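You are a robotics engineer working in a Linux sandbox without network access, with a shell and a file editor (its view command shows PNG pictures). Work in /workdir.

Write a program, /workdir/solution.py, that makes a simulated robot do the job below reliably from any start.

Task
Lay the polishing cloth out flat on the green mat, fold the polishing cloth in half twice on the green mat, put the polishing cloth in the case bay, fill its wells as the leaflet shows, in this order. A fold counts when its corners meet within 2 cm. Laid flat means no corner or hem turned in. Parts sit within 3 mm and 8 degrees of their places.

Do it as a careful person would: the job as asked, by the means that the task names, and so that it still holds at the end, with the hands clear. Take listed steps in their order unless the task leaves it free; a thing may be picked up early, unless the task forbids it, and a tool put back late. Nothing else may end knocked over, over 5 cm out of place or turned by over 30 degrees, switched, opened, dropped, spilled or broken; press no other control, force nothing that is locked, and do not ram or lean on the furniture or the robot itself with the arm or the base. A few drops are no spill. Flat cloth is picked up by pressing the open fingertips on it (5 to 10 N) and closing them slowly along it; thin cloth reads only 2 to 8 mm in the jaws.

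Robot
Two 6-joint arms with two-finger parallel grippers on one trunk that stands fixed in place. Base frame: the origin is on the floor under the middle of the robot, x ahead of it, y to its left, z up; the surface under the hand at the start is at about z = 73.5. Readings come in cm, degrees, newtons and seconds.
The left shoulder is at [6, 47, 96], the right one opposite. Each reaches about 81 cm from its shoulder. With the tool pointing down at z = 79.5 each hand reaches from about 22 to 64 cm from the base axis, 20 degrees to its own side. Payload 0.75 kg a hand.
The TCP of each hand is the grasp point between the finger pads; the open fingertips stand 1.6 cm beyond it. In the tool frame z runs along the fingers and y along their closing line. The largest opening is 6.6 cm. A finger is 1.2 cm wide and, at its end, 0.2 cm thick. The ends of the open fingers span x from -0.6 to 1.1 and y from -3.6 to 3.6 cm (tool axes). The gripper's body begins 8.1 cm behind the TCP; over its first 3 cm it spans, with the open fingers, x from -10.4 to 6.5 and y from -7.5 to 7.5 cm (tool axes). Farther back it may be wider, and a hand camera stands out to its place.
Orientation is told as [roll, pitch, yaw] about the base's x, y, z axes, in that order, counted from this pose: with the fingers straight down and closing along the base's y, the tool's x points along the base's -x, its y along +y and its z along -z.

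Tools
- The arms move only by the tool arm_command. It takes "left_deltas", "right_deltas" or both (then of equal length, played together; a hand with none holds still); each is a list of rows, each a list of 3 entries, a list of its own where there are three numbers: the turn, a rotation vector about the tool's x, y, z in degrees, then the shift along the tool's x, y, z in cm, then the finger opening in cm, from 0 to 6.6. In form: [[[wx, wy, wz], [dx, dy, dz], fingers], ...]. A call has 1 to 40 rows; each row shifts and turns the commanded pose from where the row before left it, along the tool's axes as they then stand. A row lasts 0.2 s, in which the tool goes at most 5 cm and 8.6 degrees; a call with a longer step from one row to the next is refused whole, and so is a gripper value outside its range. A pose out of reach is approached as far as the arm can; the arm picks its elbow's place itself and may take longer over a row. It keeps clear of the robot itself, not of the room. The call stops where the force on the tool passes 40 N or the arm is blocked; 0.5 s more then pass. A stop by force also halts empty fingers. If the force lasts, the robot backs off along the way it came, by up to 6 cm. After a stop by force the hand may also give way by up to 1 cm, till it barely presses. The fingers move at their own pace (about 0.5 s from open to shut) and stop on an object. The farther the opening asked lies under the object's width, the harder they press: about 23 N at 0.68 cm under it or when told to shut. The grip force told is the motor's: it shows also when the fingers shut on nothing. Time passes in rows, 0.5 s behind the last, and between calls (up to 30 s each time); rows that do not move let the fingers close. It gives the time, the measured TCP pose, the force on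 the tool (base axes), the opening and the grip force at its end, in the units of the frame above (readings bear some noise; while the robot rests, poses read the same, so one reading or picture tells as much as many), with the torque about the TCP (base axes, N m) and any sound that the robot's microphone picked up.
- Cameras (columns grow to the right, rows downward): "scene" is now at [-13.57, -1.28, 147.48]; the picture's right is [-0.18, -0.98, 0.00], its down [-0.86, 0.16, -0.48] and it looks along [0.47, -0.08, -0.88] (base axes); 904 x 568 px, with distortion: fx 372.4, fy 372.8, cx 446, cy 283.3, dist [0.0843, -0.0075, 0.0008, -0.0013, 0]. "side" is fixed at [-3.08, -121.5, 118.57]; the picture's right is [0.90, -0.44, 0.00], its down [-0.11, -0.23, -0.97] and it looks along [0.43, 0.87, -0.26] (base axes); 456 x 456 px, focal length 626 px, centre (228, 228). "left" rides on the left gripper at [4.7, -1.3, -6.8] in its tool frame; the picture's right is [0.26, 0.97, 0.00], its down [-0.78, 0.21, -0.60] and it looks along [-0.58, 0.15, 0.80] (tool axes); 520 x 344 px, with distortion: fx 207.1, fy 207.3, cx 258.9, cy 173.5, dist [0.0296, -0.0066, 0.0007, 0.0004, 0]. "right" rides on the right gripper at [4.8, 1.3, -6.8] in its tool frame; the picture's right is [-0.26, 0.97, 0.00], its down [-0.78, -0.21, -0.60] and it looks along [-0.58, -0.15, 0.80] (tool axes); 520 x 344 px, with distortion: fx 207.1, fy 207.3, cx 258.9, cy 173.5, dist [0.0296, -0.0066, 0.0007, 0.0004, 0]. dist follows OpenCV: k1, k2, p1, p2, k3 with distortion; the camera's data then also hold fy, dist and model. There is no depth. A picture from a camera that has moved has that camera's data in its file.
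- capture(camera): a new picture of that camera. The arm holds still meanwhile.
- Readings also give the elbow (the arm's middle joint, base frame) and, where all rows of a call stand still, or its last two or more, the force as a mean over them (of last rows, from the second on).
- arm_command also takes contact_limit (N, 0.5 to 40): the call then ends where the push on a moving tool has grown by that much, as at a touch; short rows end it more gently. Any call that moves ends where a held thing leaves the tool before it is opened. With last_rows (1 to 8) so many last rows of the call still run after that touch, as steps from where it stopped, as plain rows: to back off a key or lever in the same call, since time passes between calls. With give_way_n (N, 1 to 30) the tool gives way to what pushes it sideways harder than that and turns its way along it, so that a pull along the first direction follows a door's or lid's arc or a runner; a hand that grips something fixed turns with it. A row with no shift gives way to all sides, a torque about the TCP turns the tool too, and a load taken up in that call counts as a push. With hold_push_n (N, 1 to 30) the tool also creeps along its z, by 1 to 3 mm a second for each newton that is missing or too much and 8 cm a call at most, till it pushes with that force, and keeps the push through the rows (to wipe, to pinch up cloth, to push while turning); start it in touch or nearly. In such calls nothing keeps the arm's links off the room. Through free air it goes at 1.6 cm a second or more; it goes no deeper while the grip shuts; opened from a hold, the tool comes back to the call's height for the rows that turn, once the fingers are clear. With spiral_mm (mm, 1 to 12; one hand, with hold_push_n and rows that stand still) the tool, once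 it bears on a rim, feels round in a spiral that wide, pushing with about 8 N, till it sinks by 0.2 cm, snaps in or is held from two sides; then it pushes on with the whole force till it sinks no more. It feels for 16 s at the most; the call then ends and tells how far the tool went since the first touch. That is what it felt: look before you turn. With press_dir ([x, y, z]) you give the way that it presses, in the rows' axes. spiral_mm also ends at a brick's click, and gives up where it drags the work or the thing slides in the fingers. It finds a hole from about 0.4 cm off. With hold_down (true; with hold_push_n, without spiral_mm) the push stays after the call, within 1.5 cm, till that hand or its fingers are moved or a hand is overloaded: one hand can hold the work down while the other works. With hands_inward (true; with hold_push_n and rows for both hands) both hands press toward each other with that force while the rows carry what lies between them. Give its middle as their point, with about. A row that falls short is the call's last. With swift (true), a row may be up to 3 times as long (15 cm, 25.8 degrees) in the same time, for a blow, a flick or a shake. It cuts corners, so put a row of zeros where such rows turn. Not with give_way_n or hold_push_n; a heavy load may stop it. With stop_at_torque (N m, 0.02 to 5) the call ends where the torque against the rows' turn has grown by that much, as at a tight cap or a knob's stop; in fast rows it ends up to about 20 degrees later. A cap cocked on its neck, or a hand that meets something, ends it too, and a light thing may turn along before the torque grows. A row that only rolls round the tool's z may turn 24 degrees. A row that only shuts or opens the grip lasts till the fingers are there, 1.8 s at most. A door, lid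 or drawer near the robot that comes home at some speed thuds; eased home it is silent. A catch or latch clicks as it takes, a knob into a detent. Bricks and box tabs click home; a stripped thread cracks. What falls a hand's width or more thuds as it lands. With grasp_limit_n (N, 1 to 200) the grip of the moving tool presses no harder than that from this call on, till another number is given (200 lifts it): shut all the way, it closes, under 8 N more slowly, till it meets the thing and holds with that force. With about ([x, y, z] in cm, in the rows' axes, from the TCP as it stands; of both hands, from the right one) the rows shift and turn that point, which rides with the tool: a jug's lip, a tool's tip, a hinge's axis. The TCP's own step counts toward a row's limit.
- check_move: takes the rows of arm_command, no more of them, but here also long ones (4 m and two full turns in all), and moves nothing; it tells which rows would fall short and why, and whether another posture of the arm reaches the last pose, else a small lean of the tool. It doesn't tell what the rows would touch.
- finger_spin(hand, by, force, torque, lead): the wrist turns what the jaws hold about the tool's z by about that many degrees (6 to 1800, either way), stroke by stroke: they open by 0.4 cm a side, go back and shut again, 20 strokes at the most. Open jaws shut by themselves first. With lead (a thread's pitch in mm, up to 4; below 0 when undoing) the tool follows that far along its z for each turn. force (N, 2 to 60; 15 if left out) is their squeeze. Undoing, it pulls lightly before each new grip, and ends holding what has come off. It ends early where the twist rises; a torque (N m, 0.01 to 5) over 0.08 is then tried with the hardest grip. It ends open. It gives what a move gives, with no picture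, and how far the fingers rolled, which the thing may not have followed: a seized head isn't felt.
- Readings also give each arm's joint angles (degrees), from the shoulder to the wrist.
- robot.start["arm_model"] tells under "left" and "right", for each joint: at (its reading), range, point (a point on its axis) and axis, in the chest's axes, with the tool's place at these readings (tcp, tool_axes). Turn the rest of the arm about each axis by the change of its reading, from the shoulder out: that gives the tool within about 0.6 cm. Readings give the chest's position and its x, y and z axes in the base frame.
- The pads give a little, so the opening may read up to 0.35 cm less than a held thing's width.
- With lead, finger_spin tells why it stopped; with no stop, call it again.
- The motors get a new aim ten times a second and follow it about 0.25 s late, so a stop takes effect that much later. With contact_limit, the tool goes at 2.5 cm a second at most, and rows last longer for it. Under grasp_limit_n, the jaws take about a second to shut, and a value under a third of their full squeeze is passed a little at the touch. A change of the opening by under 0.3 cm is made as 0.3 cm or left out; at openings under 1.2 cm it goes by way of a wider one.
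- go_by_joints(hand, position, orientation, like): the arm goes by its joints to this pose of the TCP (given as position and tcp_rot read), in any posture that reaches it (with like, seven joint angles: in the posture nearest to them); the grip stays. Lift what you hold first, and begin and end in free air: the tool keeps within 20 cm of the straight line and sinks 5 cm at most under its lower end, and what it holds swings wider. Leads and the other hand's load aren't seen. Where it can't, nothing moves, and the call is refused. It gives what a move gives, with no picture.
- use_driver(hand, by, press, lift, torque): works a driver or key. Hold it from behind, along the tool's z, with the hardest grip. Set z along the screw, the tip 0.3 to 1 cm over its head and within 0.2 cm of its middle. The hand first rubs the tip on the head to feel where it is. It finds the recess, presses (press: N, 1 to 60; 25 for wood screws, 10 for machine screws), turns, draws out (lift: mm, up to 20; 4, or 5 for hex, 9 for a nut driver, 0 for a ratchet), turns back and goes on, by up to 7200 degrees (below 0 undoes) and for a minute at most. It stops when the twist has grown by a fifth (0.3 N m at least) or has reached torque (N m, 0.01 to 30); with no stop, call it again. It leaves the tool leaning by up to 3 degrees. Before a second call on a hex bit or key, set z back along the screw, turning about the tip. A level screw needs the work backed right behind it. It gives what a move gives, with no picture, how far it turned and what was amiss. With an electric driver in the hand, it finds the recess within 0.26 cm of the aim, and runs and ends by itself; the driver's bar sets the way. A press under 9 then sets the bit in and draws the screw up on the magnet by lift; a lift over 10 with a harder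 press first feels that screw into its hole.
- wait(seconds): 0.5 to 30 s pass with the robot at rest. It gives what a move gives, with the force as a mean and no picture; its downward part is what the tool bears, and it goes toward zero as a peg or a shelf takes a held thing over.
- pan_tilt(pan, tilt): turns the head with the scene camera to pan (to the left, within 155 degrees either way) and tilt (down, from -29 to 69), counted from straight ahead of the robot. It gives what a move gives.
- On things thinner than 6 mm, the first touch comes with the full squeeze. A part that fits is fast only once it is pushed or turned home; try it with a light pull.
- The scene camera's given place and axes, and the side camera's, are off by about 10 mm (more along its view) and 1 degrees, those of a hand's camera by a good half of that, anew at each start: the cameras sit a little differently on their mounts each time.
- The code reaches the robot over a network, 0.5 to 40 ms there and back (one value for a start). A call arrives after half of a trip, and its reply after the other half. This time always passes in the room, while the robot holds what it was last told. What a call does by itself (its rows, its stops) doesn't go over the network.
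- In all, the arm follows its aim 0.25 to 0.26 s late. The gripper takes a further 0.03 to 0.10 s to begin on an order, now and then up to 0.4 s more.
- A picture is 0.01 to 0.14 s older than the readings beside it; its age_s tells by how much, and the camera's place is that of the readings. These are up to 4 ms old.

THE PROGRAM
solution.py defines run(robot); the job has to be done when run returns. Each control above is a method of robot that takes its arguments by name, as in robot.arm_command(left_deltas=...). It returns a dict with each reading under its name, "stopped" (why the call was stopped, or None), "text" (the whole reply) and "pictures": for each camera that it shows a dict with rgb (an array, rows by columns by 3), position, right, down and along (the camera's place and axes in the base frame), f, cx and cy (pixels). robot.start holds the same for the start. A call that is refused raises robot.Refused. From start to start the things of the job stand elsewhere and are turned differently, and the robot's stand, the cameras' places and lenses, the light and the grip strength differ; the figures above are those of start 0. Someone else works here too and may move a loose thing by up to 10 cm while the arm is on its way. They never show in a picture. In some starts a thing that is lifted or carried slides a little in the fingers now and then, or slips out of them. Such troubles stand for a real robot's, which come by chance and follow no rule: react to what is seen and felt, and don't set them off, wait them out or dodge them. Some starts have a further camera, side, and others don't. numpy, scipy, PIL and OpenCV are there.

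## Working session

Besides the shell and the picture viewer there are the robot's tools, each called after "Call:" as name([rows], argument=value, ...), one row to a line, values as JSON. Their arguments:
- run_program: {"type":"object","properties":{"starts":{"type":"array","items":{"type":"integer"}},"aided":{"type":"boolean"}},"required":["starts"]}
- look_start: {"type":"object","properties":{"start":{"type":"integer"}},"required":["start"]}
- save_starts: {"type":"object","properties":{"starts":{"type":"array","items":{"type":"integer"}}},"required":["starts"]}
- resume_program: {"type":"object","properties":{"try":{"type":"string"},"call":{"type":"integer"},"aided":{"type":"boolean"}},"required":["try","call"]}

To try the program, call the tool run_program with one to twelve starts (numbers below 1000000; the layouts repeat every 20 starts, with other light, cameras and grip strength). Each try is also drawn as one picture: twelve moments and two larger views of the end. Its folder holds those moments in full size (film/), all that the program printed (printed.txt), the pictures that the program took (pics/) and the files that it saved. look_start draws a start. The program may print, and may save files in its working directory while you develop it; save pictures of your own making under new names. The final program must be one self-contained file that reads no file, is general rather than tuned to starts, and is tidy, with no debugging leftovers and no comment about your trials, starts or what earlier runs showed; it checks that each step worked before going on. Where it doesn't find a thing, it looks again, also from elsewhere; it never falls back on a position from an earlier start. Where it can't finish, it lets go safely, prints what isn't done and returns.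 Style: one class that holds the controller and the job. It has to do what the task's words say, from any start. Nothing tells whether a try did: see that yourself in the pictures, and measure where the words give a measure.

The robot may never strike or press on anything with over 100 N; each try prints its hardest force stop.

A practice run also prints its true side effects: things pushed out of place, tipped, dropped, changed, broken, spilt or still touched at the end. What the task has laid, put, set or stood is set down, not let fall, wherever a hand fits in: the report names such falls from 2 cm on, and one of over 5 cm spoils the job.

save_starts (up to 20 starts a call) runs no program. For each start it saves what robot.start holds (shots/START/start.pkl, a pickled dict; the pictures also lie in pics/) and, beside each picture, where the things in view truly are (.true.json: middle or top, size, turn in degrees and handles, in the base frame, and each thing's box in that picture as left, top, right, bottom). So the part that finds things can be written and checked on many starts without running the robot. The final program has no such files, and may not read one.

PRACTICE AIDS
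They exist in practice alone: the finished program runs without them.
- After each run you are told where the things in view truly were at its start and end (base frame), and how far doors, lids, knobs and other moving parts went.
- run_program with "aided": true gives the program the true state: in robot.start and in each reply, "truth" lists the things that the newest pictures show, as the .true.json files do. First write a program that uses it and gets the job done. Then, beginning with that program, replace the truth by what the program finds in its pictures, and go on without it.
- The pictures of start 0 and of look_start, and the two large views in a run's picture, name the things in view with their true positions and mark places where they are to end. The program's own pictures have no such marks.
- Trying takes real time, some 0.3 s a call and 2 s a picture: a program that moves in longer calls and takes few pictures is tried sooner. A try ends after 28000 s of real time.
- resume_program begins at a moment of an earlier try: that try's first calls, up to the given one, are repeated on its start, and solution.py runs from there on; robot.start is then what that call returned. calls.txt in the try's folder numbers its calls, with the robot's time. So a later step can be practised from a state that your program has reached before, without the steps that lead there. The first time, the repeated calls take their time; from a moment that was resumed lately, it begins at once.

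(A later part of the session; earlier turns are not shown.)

View /workdir/tmp/m.png

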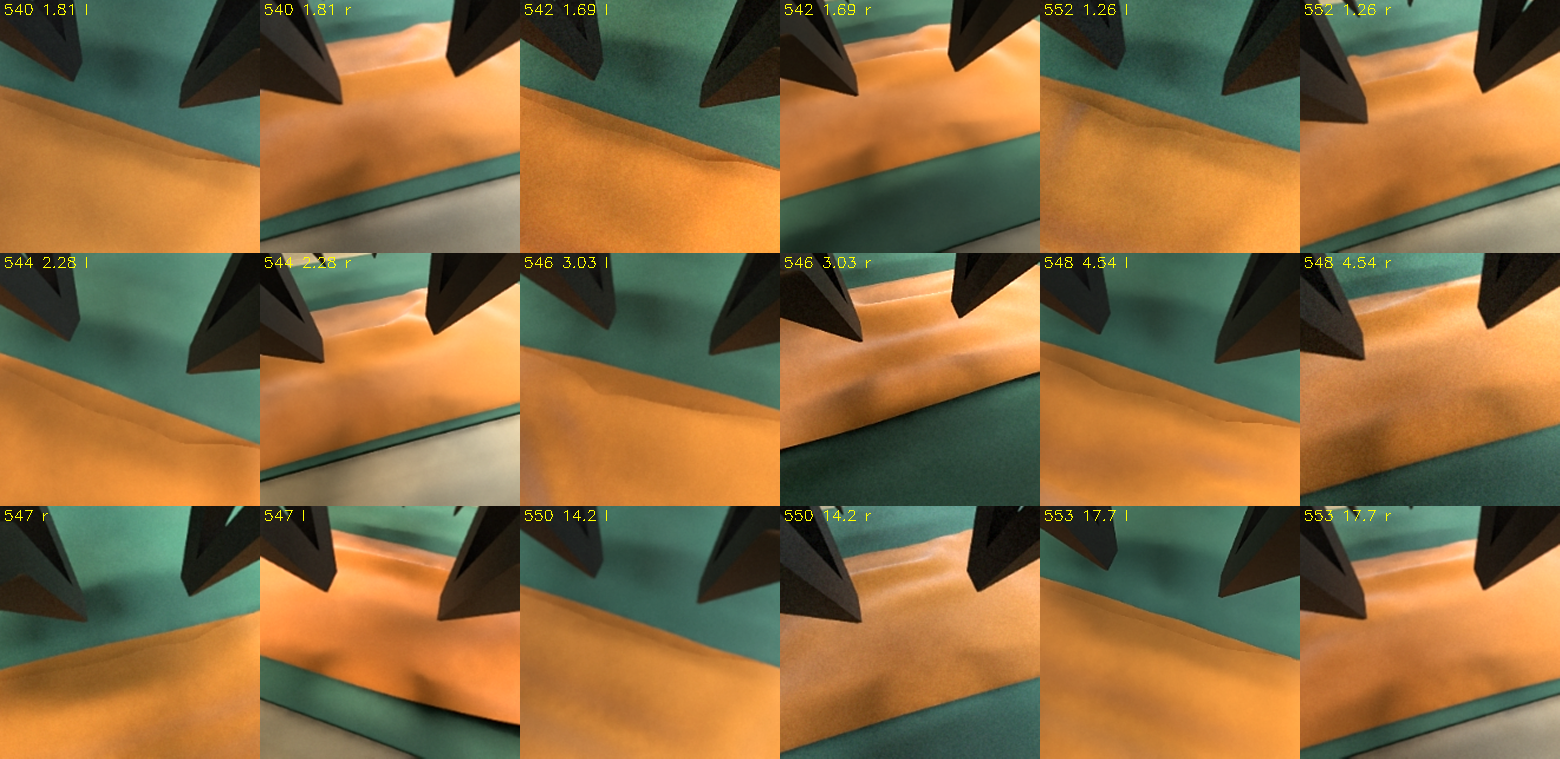

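```bash
cd /workdir && wc -l src/*.py && cat src/00_head.py src/10_arms.py
```

```text
   168 src/00_head.py
   277 src/10_arms.py
   234 src/20_cams.py
   127 src/30_cloth_sight.py
   195 src/40_cloth_hand.py
   260 src/45_flat.py
   293 src/50_fold.py
   241 src/60_parts_sight.py
   159 src/70_parts.py
    70 src/90_job.py
  2024 total
"""Lay out and fold a polishing cloth, put it in its case and fill the case's wells.

Lengths are in cm and angles in degrees, in the robot's base frame. A pose is
(point, axes) of the middle between the fingertips, where it truly is.
"""
import re
from itertools import permutations

import cv2
import numpy as np
from scipy.optimize import least_squares
from scipy.spatial.transform import Rotation

HANDS = ("left", "right")
SIDE = {"left": 1, "right": -1}
OTHER = {"left": "right", "right": "left"}
UP = np.array([0.0, 0.0, 1.0])
TOOL_DOWN = np.diag([-1.0, 1.0, -1.0])
TIP = np.array([0.4, 0.0, 1.6])     # the fingertips, from the TCP in tool axes
UPPER_ARM, FOREARM, HAND = 30.6, 30.0, 20.0
TRUNK_X = 23.5                      # near the table the hands keep this far ahead of the robot's middle
OPEN = 6.6
BODY = np.array([                   # boxes round the gripper, in tool axes from the fingertips
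    [[-3.4, -7.5, -10.1], [2.6, 7.5, -6.6]],
    [[-10.8, -2.5, -14.6], [2.6, 2.5, -9.7]],
    [[2.6, -3.5, -11.0], [6.3, 3.5, -7.9]],
    [[-4.5, -4.5, -23.0], [4.5, 4.5, -10.0]]])
BODY_CORNERS = np.array([[box[i, 0], box[j, 1], box[k, 2]] for box in BODY for i, j, k in np.ndindex(2, 2, 2)])

TABLE_Z = 73.5
MAT_Z = 73.7
TRAVEL_Z = 88.0                     # fingertips at this height clear all that stands on the table
TABLE_EDGE, TABLE_END = 24.0, 38.0  # from the mat's middle toward the robot, and to the left
MAT = 37.0                          # side of the green mat
CLOTH = 30.0                        # side of the cloth
INSET, TIP_INSET = 1.1, 0.65        # how far from its tip a corner is pinched: to drag, and to hang a hem flat
ROLL = 33                           # how far the hands tip over as they lay the second fold down
CASE_Z = 75.7                       # top of the case's block of wells
FLOOR_Z = 73.9                      # floor of the wells and the bay
WELL_DEPTH = 1.68                   # below the chamfer
BAY = np.array([0.0, 5.0, 0.0])     # the bay's middle, in the case's axes

# The parts in the leaflet's order. well: x, y and radius in the case's axes; grip: the fingertips' height
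# over the foot; bands: (bottom, top, radius, colour) from the foot up; rings: (height, radius, half the arc)
# of the edges that the camera of the holding hand sees.
PARTS = {
    "dust blower": {
        "well": (7.2, -12.1, 1.27), "grip": 3.5,
        "bands": ((0, 3.4, 1.2, "red"), (3.4, 5.7, 1.8, "red"), (5.7, 8.8, 0.3, None)),
        "rings": ((0, 1.18, 40), (6.8, 0.33, 110), (8.8, 0.17, 180))},
    "lens spray": {
        "well": (7.2, -7.1, 1.47), "grip": 3.6,
        "bands": ((0, 2.8, 1.4, None), (2.8, 6.4, 1.4, "cool"), (6.4, 8.8, 0.9, "blue")),
        "rings": ((0, 1.4, 70), (2.37, 1.41, 70), (5.0, 1.41, 60), (6.26, 0.94, 80), (8.8, 0.8, 180))},
    "dusting brush": {
        "well": (1.82, -12.1, 1.02), "grip": 2.8,
        "bands": ((0, 4.0, 0.95, "dark"), (4.0, 5.3, 0.8, None), (5.3, 7.2, 0.95, "brown")),
        "rings": ((0, 0.95, 70), (4.1, 0.8, 70), (5.3, 0.74, 70), (7.2, 0.68, 180))},
    "swab tube": {
        "well": (1.82, -7.1, 1.17), "grip": 4.2,
        "bands": ((0, 2.2, 1.1, None), (2.2, 4.9, 1.1, "dark"), (4.9, 6.5, 1.1, None), (6.5, 7.6, 1.15, "yellow")),
        "rings": ((0, 1.1, 70), (2.53, 1.11, 70), (5.1, 1.11, 60), (6.35, 1.16, 60), (7.55, 1.17, 180))},
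    "grease pot": {
        "well": (-2.58, -9.6, 1.88), "grip": 2.1,
        "bands": ((0, 2.6, 1.78, None), (2.6, 3.6, 1.85, "slate")),
        "rings": ((0, 1.8, 60), (2.6, 1.86, 60), (3.6, 1.85, 180))},
    "green filter": {
        "well": (-7.2, -12.1, 1.69), "grip": 1.9,
        "bands": ((0, 3.2, 1.6, "green"),), "rings": ((0, 1.6, 60), (3.2, 1.6, 180))},
    "red filter": {
        "well": (-7.2, -7.1, 1.69), "grip": 1.9,
        "bands": ((0, 3.2, 1.6, "red"),), "rings": ((0, 1.6, 60), (3.2, 1.6, 180))}}

STEPS = ["lay the cloth flat", "fold it twice", "put it in the bay"] + ["seat the " + name for name in PARTS]


def vec(*values):
    return np.array(values, float)


def norm(v):
    return np.linalg.norm(v, axis=-1)


def unit(v):
    return v / np.maximum(norm(v), 1e-9)[..., None]


def turn(rotvec):
    return Rotation.from_rotvec(rotvec, degrees=True).as_matrix()


def rotvec(matrix):
    return Rotation.from_matrix(matrix).as_rotvec(degrees=True)


def heading(v):
    return np.degrees(np.arctan2(v[1], v[0]))


def toward(angle):
    return vec(np.cos(np.radians(angle)), np.sin(np.radians(angle)), 0)


def wrap(angle, period=360.0):
    return (angle + period / 2) % period - period / 2


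def above(value, limit, width):
    """A soft test: 0 well under the limit, 1 well over it."""
    return np.clip((value - limit) / width + 0.5, 0, 1)


def at_height(point, z):
    return vec(point[0], point[1], z)


def grid(half_x, half_y, step):
    """Level offsets round the origin."""
    x, y = np.meshgrid(*(np.arange(-half, half + step / 2, step) for half in (half_x, half_y)))
    return np.stack([x.ravel(), y.ravel(), np.zeros(x.size)], -1)


def yaw_of(axes):
    """The yaw of a tool once it is stood upright the shortest way."""
    upright = turn(unit(np.cross(axes[:, 2], -UP)) * lean_of(axes)) @ axes
    return heading(-upright[:, 0])


def lean_of(axes):
    return np.degrees(np.arccos(np.clip(-axes[2, 2], -1, 1)))


def tool_axes(yaw, lean=0.0):
    """Fingers down, leaning forward along yaw, closing level and across it."""
    return turn(UP * yaw) @ turn(vec(0, -lean, 0)) @ TOOL_DOWN


class Job:
    """The controller and the job."""

    def __init__(self, robot):
        self.robot = robot
        self.reading = robot.start
        self.shoulder = {h: np.add(robot.start["arm_model"][h]["point"][1], robot.start["chest position"])
                         for h in HANDS}
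        self.command = {h: self.read_tcp(h) for h in HANDS}
        self.opening = {h: OPEN for h in HANDS}
        self.arm_errors = {h: [] for h in HANDS}
        self.told_mount, self.mount = {}, {}
        for h in HANDS:
            camera = self.camera_of(robot.start["pictures"][h])
            point, axes = self.command[h]
            self.told_mount[h] = (axes.T @ (camera["at"] - point) - TIP, axes.T @ camera["axes"])
            self.mount[h] = self.told_mount[h]
        self.gains = {name: np.ones(3) for name in HANDS + ("scene",)}
        self.head_error = np.zeros(6)
        self.mat, self.mat_axes = None, np.eye(3)
        self.grip_turn = {h: 0 for h in HANDS}
        self.grip_doubt = {h: np.inf for h in HANDS}
        self.let_go_at, self.tried = [], []
        self.line, self.fold_heading = None, 0
        self.held, self.lean = None, 0
        self.case, self.case_axes = None, np.eye(3)
        self.places = {}
        self.seated = []
        self.done = []

    # ------------------------------------------------------------------ arms

    def read_tcp(self, hand):
        angles = self.reading[hand + "_tcp_rot"]
        axes = Rotation.from_euler("xyz", angles, degrees=True).as_matrix() @ TOOL_DOWN
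        return np.array(self.reading[hand + "_position"], float), axes

    def arm_plane(self, hand, point, axes):
        """The turn into the arm's upright plane, and a key for how near two postures are."""
        wrist = point - HAND * axes[:, 2]
        return turn(UP * heading(wrist - self.shoulder[hand])), np.r_[point, wrist]

    def arm_error(self, hand, point, axes):
        """Shift and turn from a read pose to the true one, smoothed over all sightings but the last."""
        if not self.arm_errors[hand]:
            return np.zeros(3), np.eye(3)
        plane, key = self.arm_plane(hand, point, axes)
        keys, errors = (np.array(column) for column in zip(*self.arm_errors[hand][-40:]))

        def likeness(a):
            return 4 + np.exp(-(norm(a - keys) / 45) ** 2) + 0.05 * np.exp(-(norm(a - keys) / 20) ** 2)

        noise = np.diag([0.1] * (len(keys) - 1) + [0.001])
        error = likeness(key) @ np.linalg.solve(likeness(keys[:, None]) + noise, errors)
        return plane @ error[:3], turn(plane @ error[3:])

    def note_arm_error(self, hand, read, true):
        plane, key = self.arm_plane(hand, *read)
        error = np.r_[plane.T @ (true[0] - read[0]), plane.T @ rotvec(true[1] @ read[1].T)]
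        self.arm_errors[hand].append((key, error))

    def true_pose(self, hand, point, axes):
        shift, rotation = self.arm_error(hand, point, axes)
        return point + shift, rotation @ axes

    def tcp_for(self, hand, point, axes):
        read = point, axes
        for _ in range(3):
            shift, rotation = self.arm_error(hand, *read)
            read = point - shift, rotation.T @ axes
        return read[0] - read[1] @ TIP, read[1]

    def pose(self, hand):
        """Where the fingertips are."""
        point, axes = self.read_tcp(hand)
        return self.true_pose(hand, point + axes @ TIP, axes)

    def aim(self, hand):
        """Where the fingertips are told to be."""
        point, axes = self.command[hand]
        return self.true_pose(hand, point + axes @ TIP, axes)

    def reaches(self, hand, point, axes, margin=2.4):
        """Whether the arm gets there, margin within its limits and with the gripper's body over the table."""
        if max(point[2], MAT_Z) + (BODY_CORNERS @ axes[2]).min() < MAT_Z + 0.3:
            return False
        shift, rotation = self.arm_error(hand, point, axes)
        point, axes = point - shift, rotation.T @ axes
        wrist = point - axes @ TIP - HAND * axes[:, 2] - self.shoulder[hand]
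        span, out = norm(wrist), norm(wrist[:2])
        if not 16 < span < UPPER_ARM + FOREARM - margin or (point[0] < TRUNK_X and point[2] < TABLE_Z + 9):
            return False
        rise = np.arctan2(out, wrist[2]) - np.arccos((UPPER_ARM ** 2 + span ** 2 - FOREARM ** 2)
                                                     / (2 * UPPER_ARM * span))
        elbow = UPPER_ARM * (toward(heading(wrist)) * np.sin(rise) + UP * np.cos(rise))
        forearm = unit(wrist - elbow)
        bent_down = np.cross(forearm, axes[:, 2]) @ toward(heading(wrist) + 90)
        return np.degrees(rise) < 81.3 - margin and bent_down > 0.3 and forearm @ axes[:, 2] > -0.5

    @staticmethod
    def gripper_boxes(opening):
        fingers = np.array([[[-half, opening / 2, top], [half, opening / 2 + thick, top + 1.65]]
                            for half, thick, top in ((1.1, 0.9, -1.65), (1.6, 1.6, -3.3), (2.1, 2.3, -4.95), (2.6, 3, -6.6))])
        return np.concatenate([BODY, fingers])

    def off_gripper(self, points, pose, opening):
        """How far each of the points is from a gripper in this pose."""
        boxes, local = self.gripper_boxes(opening), (points - pose[0]) @ pose[1]
        local[:, 1] = np.abs(local[:, 1])
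        return norm(np.maximum(np.maximum(boxes[:, :1] - local, local - boxes[:, 1:]), 0)).min(0)

    def clearance(self, point, axes, opening=OPEN, ignore=()):
        """How far the gripper stays from the parts and, unless it works on one of them (ignore), the case."""
        balls = [np.r_[foot + axis * z, radius] for name, (foot, axis) in self.places.items() if name not in ignore
                 for low, high, radius, _ in PARTS[name]["bands"] for z in np.linspace(low + radius / 3, high - radius / 3, 3)]
        if self.case is not None and not ignore:
            balls += [np.r_[self.in_case(x, 14, CASE_Z - 0.8), 1] for x in np.arange(-9, 9.1, 1.2)]
        if not balls:
            return np.inf
        balls = np.array(balls)
        return (self.off_gripper(balls[:, :3], (point, axes), opening) - balls[:, 3]).min()

    def hands_apart(self, left, right):
        """How far the two grippers stay from each other in these poses."""
        shares = np.stack(np.meshgrid(*[np.linspace(0, 1, 5)] * 3), -1).reshape(-1, 1, 3)
        points = (BODY[:, 0] + shares * (BODY[:, 1] - BODY[:, 0])).reshape(-1, 3)
        return min(self.off_gripper(a[0] + points @ a[1].T, b, 4).min() for a, b in ((left, right), (right, left)))

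    def bearing(self, hand, point):
        return heading(point - self.shoulder[hand])

    def leaning(self, hand, point, yaw=None, wish=0):
        """Tool axes with this yaw that lean away from the shoulder as near to the wish as the reach allows; or None.

        High over the table they lean a little more, since a stretched arm reads its friction as a great force.
        """
        out = self.bearing(hand, point)

        def axes(lean):
            return turn(toward(out - 90) * lean) @ tool_axes(out if yaw is None else yaw)

        for lean in np.r_[np.arange(wish, 85, 2), np.arange(wish - 2, -1, -2)]:
            if self.reaches(hand, point, axes(lean)):
                for _ in range(int(np.clip(point[2] - MAT_Z - 4, 0, 5))):
                    lean += 2 * (not self.reaches(hand, point, axes(lean), 5) and self.reaches(hand, point, axes(lean + 2)))
                return axes(lean)
        return None

    @staticmethod
    def rows_between(start, end, step):
        """Rows that lead the hands together from start to end; each is {hand: (TCP point, axes, opening)}."""
        turns = {h: rotvec(start[h][1].T @ end[h][1]) for h in end}
        count = max(max(norm(end[h][0] - start[h][0]) / step, norm(turns[h]) / 8.3) for h in end)
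        count = max(1, int(np.ceil(count)))
        return [{h: (start[h][0] + (end[h][0] - start[h][0]) * f, start[h][1] @ turn(turns[h] * f), end[h][2]) for h in end}
                for f in np.arange(1, count + 1) / count]

    def present_row(self, hands):
        return {h: self.command[h] + (self.opening[h],) for h in hands}

    def route(self, ways, step=4.0):
        """Rows through the waypoints; each is {hand: (point, axes, opening)}, with None for no change."""
        rows = [self.present_row([h for way in ways for h in way])]
        for way in ways:
            goal = dict(rows[-1])
            for h, (point, axes, opening) in way.items():
                pose = goal[h][:2] if point is None else self.tcp_for(h, point, axes)
                goal[h] = pose + (goal[h][2] if opening is None else opening,)
            rows += self.rows_between(rows[-1], goal, step)
        return rows[1:]

    def holds(self, hand):
        return self.opening[hand] == 0 and self.reading[hand + "_opening"] > 0.015

    def play(self, rows, **options):
        """Send the rows; False if the robot stopped on the way.

        It also stops for its own friction, and where fingertips leave cloth that they only pressed on;
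        then the rows are taken up again.
        """
        holding, false_stops = list(filter(self.holds, HANDS)), 0
        while rows:
            passed = [self.present_row(rows[0])] + rows[:40]
            deltas = {h + "_deltas": [[rotvec(a[h][1].T @ b[h][1]).tolist(), (a[h][1].T @ (b[h][0] - a[h][0])).tolist(),
                                       float(b[h][2])] for a, b in zip(passed, passed[1:])] for h in rows[0]}
            lags = {h: self.command[h][0] - self.read_tcp(h)[0] for h in rows[0]}
            self.reading = self.robot.arm_command(**deltas, **options)
            stop = self.reading["stopped"] or "".join(line for line in self.reading["text"].splitlines() if "short by" in line)
            found = re.search(r"row (\d+)", stop)
            last = min(int(found.group(1)) if found else 40, len(passed) - 1)
            for h, (point, axes, self.opening[h]) in passed[last].items():
                self.command[h] = (point, axes)
            if "now the measured one" in stop:
                self.command = {h: self.read_tcp(h) for h in HANDS}
            elif stop:
                for h in lags:
                    self.place_command(h, [row[h] for row in passed[:last + 1]], h + " hand out of reach" in stop, lags[h])
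            rows = rows[last:]
            if stop:
                false_stops += 1
                harmless = "left the tool" in stop or ("passed its limit" in stop and self.way_is_free(passed[last]))
                if not harmless or false_stops > 6 or not all(map(self.holds, holding)):
                    return False
                rows = self.rows_between(self.present_row(lags), passed[last], 1.2) + rows
        return True

    def way_is_free(self, row):
        """Whether the hands touch nothing, with this row leading through the air or up from the table."""
        poses = {h: self.pose(h) for h in HANDS}
        rises = {h: row[h][0][2] - self.read_tcp(h)[0][2] for h in row}
        return (not self.held and self.hands_apart(*poses.values()) > 1
                and all((rise > 0.5 or poses[h][0][2] + min(rise, 0) > MAT_Z + 4)
                        and self.clearance(*poses[h], self.opening[h]) > 0.5 for h, rise in rises.items()))

    def place_command(self, hand, passed, short, lag):
        """After a stop the command lies on the rows' line, as far as the tool got, unless the arm fell short."""
        point, axes = self.read_tcp(hand)
        best = np.inf
        for a, b in zip(passed, passed[1:]):
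            for f in np.linspace(0, 1, 11):
                pose = (a[0] + (b[0] - a[0]) * f, a[1] @ turn(rotvec(a[1].T @ b[1]) * f))
                miss = norm(pose[0] - point) + 0.05 * norm(rotvec(pose[1].T @ axes))
                if miss < best:
                    best, self.command[hand] = miss, pose
        if best > 2.5 or short:
            self.command[hand] = (point + lag, axes)

    def move(self, hand, point, axes=None, opening=None, step=4.0, rest=0, **options):
        axes = self.aim(hand)[1] if axes is None else axes
        ways = [{hand: (point, axes, opening)}] + [{hand: (None, None, None)}] * rest
        return self.play(self.route(ways, step), **options)

    def steer(self, goals, **options):
        """One step to {hand: (point, axes)} that also makes up for how far the hand trails."""
        way = {}
        for h, (point, axes) in goals.items():
            (at, turned), (aim, aimed) = self.pose(h), self.aim(h)
            lag, twist = aim - at, rotvec(aimed @ turned.T)
            way[h] = (point + lag / max(1, norm(lag) / 2.5), turn(twist / max(1, norm(twist) / 7)) @ axes, None)
        return self.play(self.route([way], 1.5), **options)

    def station(self, hand, point=None, axes=None):
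        """A pose, by default the present aim, as (point, yaw, least lean) with the yaw as the wrist counts it."""
        if point is None:
            point, axes = self.aim(hand)
        out = self.bearing(hand, point)
        return point, out + wrap(yaw_of(axes) - out), lean_of(axes)

    def ways_along(self, stations, step=4.6):
        """Waypoints through a list of {hand: station} that lean as the reach needs; None if out of reach."""
        ways = []
        for start, end in zip(stations, stations[1:]):
            count = int(max(max(norm(end[h][0] - start[h][0]) / step, abs(end[h][1] - start[h][1]) / 24) for h in end)) + 1
            for f in np.arange(1, count + 1) / count:
                ways.append({})
                for h in end:
                    point, yaw, least = (u + (v - u) * f for u, v in zip(start[h], end[h]))
                    ways[-1][h] = (point, self.leaning(h, point, yaw, least), None)
                    if ways[-1][h][1] is None:
                        return None
        return ways

    def room_along(self, stations):
        """The least clearance on the way through these stations; far below zero if they are out of reach."""
        ways = self.ways_along(stations[:1] + stations)
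        return -99 if ways is None else min(self.clearance(*way[h][:2], 3) for way in ways for h in way)

    def carry(self, stations, step=2.5, **options):
        """Take the hands together from where they are through a list of {hand: station}."""
        ways = self.ways_along([{h: self.station(h) for h in stations[0]}] + stations, step)
        return ways is not None and self.play(self.route(ways, 4.95), **options)

    def approach(self, poses, opening):
        """Go over everything on the table to {hand: (point, axes)}."""
        start = {h: self.station(h) for h in poses}
        end = {h: self.station(h, *poses[h]) for h in poses}
        stations = [start]
        if any(norm((end[h][0] - start[h][0])[:2]) > 6 or abs(end[h][1] - start[h][1]) > 30 for h in poses):
            stations += [{h: (at_height(p, max(p[2], TRAVEL_Z)), yaw, lean) for h, (p, yaw, lean) in place.items()}
                         for place in (start, end)]
        ways = (self.ways_along(stations) or []) + [{h: poses[h] + (None,) for h in poses}]
        ways = [{h: way[h][:2] + (opening,) for h in way} for way in ways]
        return self.play(self.route(ways + [{h: (None, None, None) for h in poses}], 4.8))

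    def grip(self, openings, **options):
        """Work the fingers through {hand: openings} with the arms still."""
        count = max(len(o) for o in openings.values())
        return self.play([{h: self.command[h] + (o[min(i, len(o) - 1)],) for h, o in openings.items()}
                          for i in range(count)], **options)

    def parking(self, hand):
        return self.shoulder[hand] + vec(18, 0, 8), tool_axes(-10 * SIDE[hand])

    def park(self, *hands):
        """Raise the hands, then draw them back beside the shoulders."""
        hands, opening = hands or HANDS, None if self.held else OPEN
        if "left" in hands and self.hands_apart(*map(self.pose, HANDS)) < 5:
            self.move("left", self.aim("left")[0] + vec(0, 12, 3))
        if not self.approach({h: self.parking(h) for h in hands}, opening):
            for h in 2 * hands:
                point = self.pose(h)[0]
                self.move(h, point + UP * 2 - toward(self.bearing(h, point)) * 6 * (point[2] > TABLE_Z + 1.5))
                self.approach({h: self.parking(h)}, opening)
        for h in hands:
            if norm(self.pose(h)[0] - self.aim(h)[0]) > 2:
                self.command[h] = self.read_tcp(h)
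                self.approach({h: self.parking(h)}, opening)
```

```bash
cd /workdir && cat src/20_cams.py src/30_cloth_sight.py
```

```text
    # --------------------------------------------------------------- cameras

    @staticmethod
    def camera_of(picture):
        u, _, v = np.linalg.svd(np.array([picture["right"], picture["down"], picture["along"]], float).T)
        lens = np.array([[picture["f"], 0, picture["cx"]], [0, picture.get("fy", picture["f"]), picture["cy"]],
                         [0, 0, 1.0]])
        return {"at": np.array(picture["position"], float), "axes": u @ v, "lens": lens,
                "dist": np.array(picture.get("dist", np.zeros(5)), float),
                "rgb": np.asarray(picture["rgb"], np.float32)}

    @staticmethod
    def moved(camera, change):
        return dict(camera, at=camera["at"] + change[:3], axes=turn(change[3:6]) @ camera["axes"])

    @staticmethod
    def project(camera, points):
        local = (points - camera["at"]) @ camera["axes"]
        depth = np.maximum(local[..., 2], 1e-3)
        x, y = local[..., 0] / depth, local[..., 1] / depth
        k1, k2, p1, p2 = camera["dist"][:4]
        r2 = np.minimum(x * x + y * y, 4)
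        scale = 1 + k1 * r2 + k2 * r2 * r2
        plane = np.stack([x * scale + 2 * p1 * x * y + p2 * (r2 + 2 * x * x),
                          y * scale + 2 * p2 * x * y + p1 * (r2 + 2 * y * y)], -1)
        return plane * np.diag(camera["lens"])[:2] + camera["lens"][:2, 2]

    @staticmethod
    def on_plane(camera, pixels, z):
        flat = cv2.undistortPoints(np.array(pixels, float).reshape(-1, 1, 2), camera["lens"], camera["dist"])
        rays = np.c_[flat[:, 0], np.ones(len(flat))] @ camera["axes"].T
        return camera["at"] + rays * ((z - camera["at"][2]) / rays[:, 2])[:, None]

    @staticmethod
    def sample(image, pixels):
        pixels = np.clip(pixels, -9, 9999).astype(np.float32)
        return cv2.remap(image, pixels[..., 0], pixels[..., 1], cv2.INTER_LINEAR, borderValue=0)

    @staticmethod
    def chroma(rgb):
        """Log ratios of red and of blue to green."""
        log = np.log(rgb + 4)
        return log[..., 0] - log[..., 1], log[..., 2] - log[..., 1]

    def look(self, name):
        """A new picture with the best known pose of its camera."""
        camera = self.camera_of(self.robot.capture(camera=name)["pictures"][name])
        camera["rgb"] *= self.gains[name].astype(np.float32)
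        camera["name"] = name
        if name == "scene":
            return self.moved(camera, self.head_error)
        offset, axes = self.told_mount[name]
        tool = camera["axes"] @ axes.T
        camera["read"] = (camera["at"] - tool @ offset, tool)
        return self.mounted(camera, self.true_pose(name, *camera["read"]))

    def mounted(self, camera, pose):
        offset, axes = self.mount[camera["name"]]
        return dict(camera, at=pose[0] + pose[1] @ offset, axes=pose[1] @ axes)

    def pose_behind(self, camera):
        """The pose of the hand that carries this camera."""
        offset, axes = self.mount[camera["name"]]
        tool = camera["axes"] @ axes.T
        return camera["at"] - tool @ offset, tool

    def edge_hits(self, camera, points, outward, width, strength):
        """Search across model edges, width pixels to each side.

        strength(inside, outside) rates the colours on both sides of a place.
        Gives the best pixels, the edges' normals in the picture and the ratings.
        """
        pixels = self.project(camera, points)
        normals = unit(self.project(camera, points + outward * 1e-2) - pixels)
        steps = np.arange(-width - 2, width + 2.01, 0.25)
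        lines = pixels[:, None] + normals[:, None] * steps[None, :, None]
        colours = self.sample(cv2.GaussianBlur(camera["rgb"], (0, 0), 0.7), lines)
        rating = strength(colours[:, :-16], colours[:, 16:]) * (colours.sum(-1).min(1) > 0)[:, None]
        peak = rating * np.abs(colours[:, 11:-5] - colours[:, 5:-11]).sum(-1)
        rows, best = np.arange(len(points)), peak.argmax(1)
        return lines[rows, best + 8], normals, rating[rows, best]

    def fit_camera(self, camera, edges, widths, spread):
        """Correct a camera's pose on known edges: a list of (points, along, outward, strength).

        spread tells how far each of the six numbers may be off, 0 for none.
        Gives the change, and for each point whether it was seen in its place.
        """
        points, along = (np.concatenate([edge[i] for edge in edges]) for i in (0, 1))
        change, seen = np.zeros(6), np.zeros(len(points), bool)
        for width in widths:
            guess = self.moved(camera, change)
            found = [self.edge_hits(guess, p, out, width, strength) for p, _, out, strength in edges]
            hits, _, rating = (np.concatenate(column) for column in zip(*found))
            good = rating > 0
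            if good.sum() < 12:
                return change, np.zeros(len(points), bool)
            tangent = unit(self.project(guess, points + along * 1e-2) - self.project(guess, points))
            across = tangent[:, ::-1] * vec(1, -1)

            def misses(x):
                return ((self.project(self.moved(camera, x), points) - hits) * across).sum(1)

            def costs(x, scale):
                off = misses(x * spread)[good] / max(scale, 0.5)
                return np.r_[np.sign(off) * np.sqrt(np.log1p(off ** 2)), x / 2]

            for scale in (width / 3, width / 8):
                change = spread * least_squares(costs, change / np.maximum(spread, 1e-9), args=(scale,), max_nfev=15).x
            seen = good & (np.abs(misses(change)) < 1.2)
        return change, seen

    # ----------------------------------------------------------- calibration

    @staticmethod
    def finger_edges(opening):
        """Points on the fingertips' outline as the hand's camera sees it, with tangents and normals."""
        points, along, outward = [], [], []
        for side in (1, -1):
            front, back = vec(0.486, opening / 2, 0), vec(-0.486, opening / 2 - 0.01, -0.02)
            rim = front + vec(0, 0.19, 0)
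            for a, b, out in ((front, back, vec(0, -1, 0)), (rim, rim + vec(0.62, 1.27, -3), vec(1, 0, 0.2)),
                              (back, back + vec(-1.09, 0.31, -3), vec(-0.3, -1, 0))):
                mirror = vec(1, side, 1)
                points += [(a + (b - a) * f) * mirror for f in np.linspace(0.15, 0.85, 8)]
                along += [(b - a) * mirror] * 8
                outward += [out * mirror] * 8
        return np.array(points), np.array(along), np.array(outward)

    def calibrate_mount(self, camera):
        """Find where a hand's camera sits from its view of the open fingers."""
        hand = camera["name"]
        view = dict(camera, at=self.told_mount[hand][0], axes=self.told_mount[hand][1])
        points, along, outward = self.finger_edges(self.reading[hand + "_opening"])
        normals = unit(self.project(view, points + outward * 1e-2) - self.project(view, points))
        light = cv2.GaussianBlur(np.log(view["rgb"][..., 1] + 25), (0, 0), 2)
        axis = np.arange(-2.2, 2.21, 0.17)
        shifts = np.stack(np.meshgrid(axis, axis, axis), -1).reshape(-1, 3)
        pixels = self.project(view, points[None] - shifts[:, None])
        contrast = self.sample(light, pixels + 3 * normals) - self.sample(light, pixels - 3 * normals)
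        view["at"] = view["at"] + shifts[np.clip(contrast, 0, 0.6).mean(1).argmax()]

        def brighter(inside, outside):
            return 1.0 * (outside[..., 1] > 1.25 * inside[..., 1] + 4)

        change, seen = self.fit_camera(view, [(points, along, outward, brighter)], (6, 3, 2),
                                       vec(1, 1, 1, 0.2, 0.2, 0.2))
        if seen.mean() < 0.7:
            return False
        view = self.moved(view, change)
        self.mount[hand] = (view["at"], view["axes"])
        return True

    def on_mat(self, x, y, z=MAT_Z):
        return at_height(self.mat + self.mat_axes @ vec(x, y, 0), z)

    def mat_edges(self):
        def green_to_wood(inside, outside):
            red, blue = self.chroma(outside)
            return 1.0 * ((self.chroma(inside)[0] < -0.22) & (inside[..., 1] > 35) & (red > -0.14) & (red < 0.26)
                          & (blue < -0.06) & (outside[..., 0] > 1.35 * inside[..., 0]))

        edges = []
        for angle in (0, 90, 180, 270):
            out, along = self.mat_axes @ toward(angle), self.mat_axes @ toward(angle + 90)
            points = self.mat + out * MAT / 2 + along * np.linspace(-17.5, 17.5, 30)[:, None]
            edges.append((points, np.tile(along, (30, 1)), np.tile(out, (30, 1)), green_to_wood))
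        return edges

    def fit_to_mat(self, camera, widths, spread):
        """The change that puts the camera right by the mat's edges, or None if too few show."""
        change, seen = self.fit_camera(camera, self.mat_edges(), widths, spread)
        sides = np.sort(seen.reshape(4, -1).sum(1))
        return change if sides[1] >= 7 and sides.sum() >= 45 else None

    def balance_colours(self, camera):
        """Set a camera's gains so that the mat has its known colour."""
        grid = np.array([[self.on_mat(x, y) for x in range(-16, 17, 2)] for y in range(-16, 17, 2)])
        colours = self.sample(camera["rgb"], self.project(camera, grid)).reshape(-1, 3)
        colours = colours[(self.chroma(colours)[0] < -0.25) & (colours[:, 1] > 55)]
        if len(colours) > 30:
            gains = vec(71, 114, 94) / np.median(colours, 0)
            self.gains[camera["name"]] = self.gains[camera["name"]] * gains / gains[1]

    def find_mat(self, camera):
        red, _ = self.chroma(cv2.GaussianBlur(camera["rgb"], (0, 0), 1.2))
        green = (red < -0.27) & (camera["rgb"][..., 1] > camera["rgb"][..., 2]) & (camera["rgb"][..., 1] > 45)
        green = cv2.morphologyEx(green.astype(np.uint8), cv2.MORPH_OPEN, np.ones((3, 3), np.uint8))
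        outlines = cv2.findContours(green, cv2.RETR_EXTERNAL, cv2.CHAIN_APPROX_NONE)[0]
        for outline in sorted(outlines, key=cv2.contourArea, reverse=True)[:3]:
            points = self.on_plane(camera, outline[:, 0], MAT_Z)[:, :2].astype(np.float32)
            centre, size, angle = cv2.minAreaRect(points)
            if max(abs(s - MAT) for s in size) < 4:
                self.mat, self.mat_axes = at_height(centre, MAT_Z), turn(UP * wrap(angle, 90))
                return True
        return False

    def calibrate_head(self):
        """Find the mat and set the scene camera right by it."""
        for pan, tilt in ((0, 48), (15, 44), (-15, 52)):
            self.reading = self.robot.pan_tilt(pan=pan, tilt=tilt)
            camera = self.look("scene")
            if self.find_mat(camera):
                change = self.fit_to_mat(camera, (6, 3, 2), vec(1, 1, 1, 0.7, 0.7, 1.5))
                if change is not None:
                    self.head_error = change
                    self.balance_colours(self.moved(camera, change))
                    return True
        return False

    def calibrate_arm(self, hand):
        """Look at the mat from two places to learn the camera's mount and the arm's error."""
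        side = SIDE[hand]
        mounted = False
        for x, y, z, yaw in ((-12, 9, 25, -30), (3, 15, 25, -90), (-13, 12, 20, -60), (-8, 14, 30, -45)):
            point = self.on_mat(x, y * side, TABLE_Z + z)
            axes = self.leaning(hand, point, yaw * side)
            if axes is None:
                continue
            self.move(hand, point, axes, OPEN, 4.8, rest=2)
            camera = self.look(hand)
            mounted = mounted or self.calibrate_mount(camera)
            camera = self.mounted(camera, self.true_pose(hand, *camera["read"]))
            change = self.fit_to_mat(camera, (26, 12, 5, 2), vec(1, 1, 0.7, 3, 3, 3)) if mounted else None
            if change is not None:
                camera = self.moved(camera, change)
                self.note_arm_error(hand, camera["read"], self.pose_behind(camera))
                if len(self.arm_errors[hand]) == 1:
                    self.balance_colours(camera)
                else:
                    break
        self.park(hand)
        return bool(self.arm_errors[hand])


    # ------------------------------------------------------ seeing the cloth

    def behind_fingers(self, camera):
        """The pixels of a hand's picture that its fingers cover."""
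        point, axes = self.pose_behind(camera)
        gap = self.reading[camera["name"] + "_opening"] / 2
        shape = np.array([[x, gap + y, z] for xs, ys, z in (((-0.6, 0.6), (-0.1, 0.3), 0.1), ((-2.4, 1.7), (0, 2.4), -5))
                          for x in xs for y in ys])
        covered = np.zeros(camera["rgb"].shape[:2], np.uint8)
        for side in (1, -1):
            pixels = self.project(camera, point + (shape * vec(1, side, 1)) @ axes.T)
            cv2.fillConvexPoly(covered, cv2.convexHull(np.clip(pixels, -999, 1999).astype(np.int32)), 1)
        return covered

    def cloth_outline(self, camera, centre=None, z=MAT_Z + 0.1):
        """The cloth's outline from above, anticlockwise in steps of 0.2, and which of it is in plain view.

        With a centre, only the part near it. None if no cloth shows.
        """
        if centre is None:
            cell, (x, y) = 0.125, np.meshgrid(np.arange(-30, 32, 0.125), np.arange(-24, 52, 0.125))
        else:
            middle = (centre - self.mat) @ self.mat_axes
            cell, (x, y) = 0.06, np.meshgrid(*(middle[i] + np.arange(-11, 11, 0.06) for i in (0, 1)))
        ground = np.stack([x, y, np.full_like(x, z - MAT_Z)], -1) @ self.mat_axes.T + self.mat
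        pixels = self.project(camera, ground)
        rgb = cv2.GaussianBlur(self.sample(camera["rgb"], pixels), (0, 0), 1)
        plain = 1 - (self.behind_fingers(camera) if camera["name"] in HANDS else 0 * camera["rgb"][..., 0])
        plain = (self.sample(plain.astype(np.float32), pixels) > 0.99).astype(np.uint8)
        red, blue = self.chroma(rgb)
        over_mat = np.maximum(abs(x), abs(y)) < MAT / 2 - 0.6
        mask = np.where(over_mat, (red > 0.06) & (rgb[..., 0] > 35), (red > 0.29) & (red - blue > 0.62)) & plain
        mask = cv2.morphologyEx(mask, cv2.MORPH_CLOSE, np.ones((5, 5), np.uint8))
        outlines = cv2.findContours(mask, cv2.RETR_EXTERNAL, cv2.CHAIN_APPROX_NONE)[0]
        outline = max(outlines, key=cv2.contourArea, default=None)
        if outline is None or cv2.contourArea(outline) * cell ** 2 < (60 if centre is None else 6):
            return None
        if cv2.contourArea(outline, oriented=True) < 0:
            outline = outline[::-1]
        cells = outline[:, 0, 1], outline[:, 0, 0]
        plain = cv2.erode(plain, np.ones((7, 7), np.uint8), borderValue=0)[cells]
        points = sum(np.roll(ground[cells], shift, 0) for shift in (-2, -1, 0, 1, 2)) / 5
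        length = np.r_[0, np.cumsum(norm(np.roll(points, -1, 0) - points))]
        stations = np.arange(0, length[-1], 0.2)
        points = np.stack([np.interp(stations, length[:-1], points[:, i]) for i in range(3)], -1)
        return points, np.interp(stations, length[:-1], plain) > 0.9

    @staticmethod
    def corners_of(outline):
        """The outline's corners: tip, inward heading, angle, blunt (tip to outline) and both straight runs."""
        points, plain = outline
        ahead, behind = (unit(np.roll(points, shift, 0) - points) for shift in (-12, 12))
        sharp = np.where(np.cross(ahead, behind)[:, 2] > 0, (ahead * behind).sum(1), -1)
        peaks = sharp >= np.max([np.roll(sharp, shift) for shift in range(-10, 11)], 0)
        corners = []
        for i in np.flatnonzero(peaks & (sharp > -0.75) & plain):
            lines = []
            for way in (1, -1):
                run = (i + way * np.arange(4, 160)) % len(points)
                near = points[run[:15]][plain[run[:15]]]
                if len(near) < 7:
                    break
                along = np.linalg.svd(near - near.mean(0))[2][0]
                along = along * np.sign(along @ (near[-1] - near[0]))
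                off = np.abs(np.cross(along, points[run] - near.mean(0))[:, 2])
                bent = np.flatnonzero(off > 0.25 + 0.016 * np.arange(len(run)))
                lines.append((near.mean(0), along, 0.2 * (4 + (bent[0] if len(bent) else len(run)))))
            if len(lines) < 2 or lines[0][1] @ lines[1][1] < -0.95:
                continue
            (a, u, run_ahead), (b, v, run_behind) = lines
            tip = a + u * np.cross(b - a, v)[2] / np.cross(u, v)[2] if u @ v < 0.95 else points[i] - u
            blunt = norm(points - tip).min()
            corners.append({"tip": tip if blunt < 0.8 else points[i], "yaw": heading(u + v), "blunt": blunt,
                            "angle": np.degrees(np.arccos(u @ v)), "runs": (run_ahead, run_behind)})
        return corners

    @staticmethod
    def corner_doubt(corner):
        """How unlike a true corner of the cloth this is; under 1 it is a good one."""
        return (abs(corner["angle"] - 88) / 25 + max(0, corner["blunt"] - 0.3) / 0.4
                + max(0, 6 - min(corner["runs"])) / 4 + max(0, 12 - max(corner["runs"])) / 20)

    def waviness(self, camera, box):
        """How unevenly the cloth is shaded round the middle of its enclosing box, in percent."""
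        points = at_height(box[0], MAT_Z + 0.6) + grid(6, 6, 0.2).reshape(61, 61, 3) @ turn(UP * box[2]).T
        light = np.log(self.sample(camera["rgb"], self.project(camera, points)) @ vec(1, 0.5, 0) + 5)
        return 100 * (cv2.GaussianBlur(light, (0, 0), 2) - cv2.GaussianBlur(light, (0, 0), 10)).std()

    def see_cloth(self):
        """The cloth's outline, corners (the best first), area and enclosing box; None if it does not show."""
        self.park()
        camera = self.look("scene")
        outline = self.cloth_outline(camera)
        if outline is None:
            return None
        flat = outline[0][:, :2].astype(np.float32)
        box = cv2.minAreaRect(flat)
        return {"outline": outline[0], "corners": sorted(self.corners_of(outline), key=self.corner_doubt),
                "area": cv2.contourArea(flat), "sides": sorted(box[1]), "waves": self.waviness(camera, box),
                "box": np.array([at_height(p, MAT_Z) for p in cv2.boxPoints(box)])}

    def box_corner(self, sight, way):
        """The cloth's corner that lies farthest along the heading way; its doubt is high if it is amiss."""
        ideal = max(sight["box"], key=lambda p: p @ toward(way))
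        corner = min(sight["corners"], key=lambda c: norm(c["tip"] - ideal), default=None)
        if corner is None or norm(corner["tip"] - ideal) > 4:
            return {"tip": ideal, "yaw": way + 180, "blunt": 4, "angle": 90, "runs": (0, 0)}
        return corner

    def overhang(self, sight):
        return np.abs((sight["outline"] - self.mat) @ self.mat_axes)[:, :2].max() - MAT / 2

    def corner_from_hand(self, hand, corner):
        """The same corner as the hand's camera shows it, or None if the cloth's edge is not there."""
        outline = self.cloth_outline(self.look_placed(hand), corner["tip"])
        if outline is None:
            return None

        def unlike(other):
            return norm(other["tip"] - corner["tip"]) / 3 + abs(wrap(other["yaw"] - corner["yaw"])) / 60

        best = min(self.corners_of(outline), key=unlike, default=None)
        if best and unlike(best) < 1.3:
            return best
        near = outline[0][outline[1] & (norm(outline[0] - corner["tip"]) < 3.5)]
        return dict(corner, tip=near[(near @ toward(corner["yaw"])).argmin()]) if len(near) else None
```

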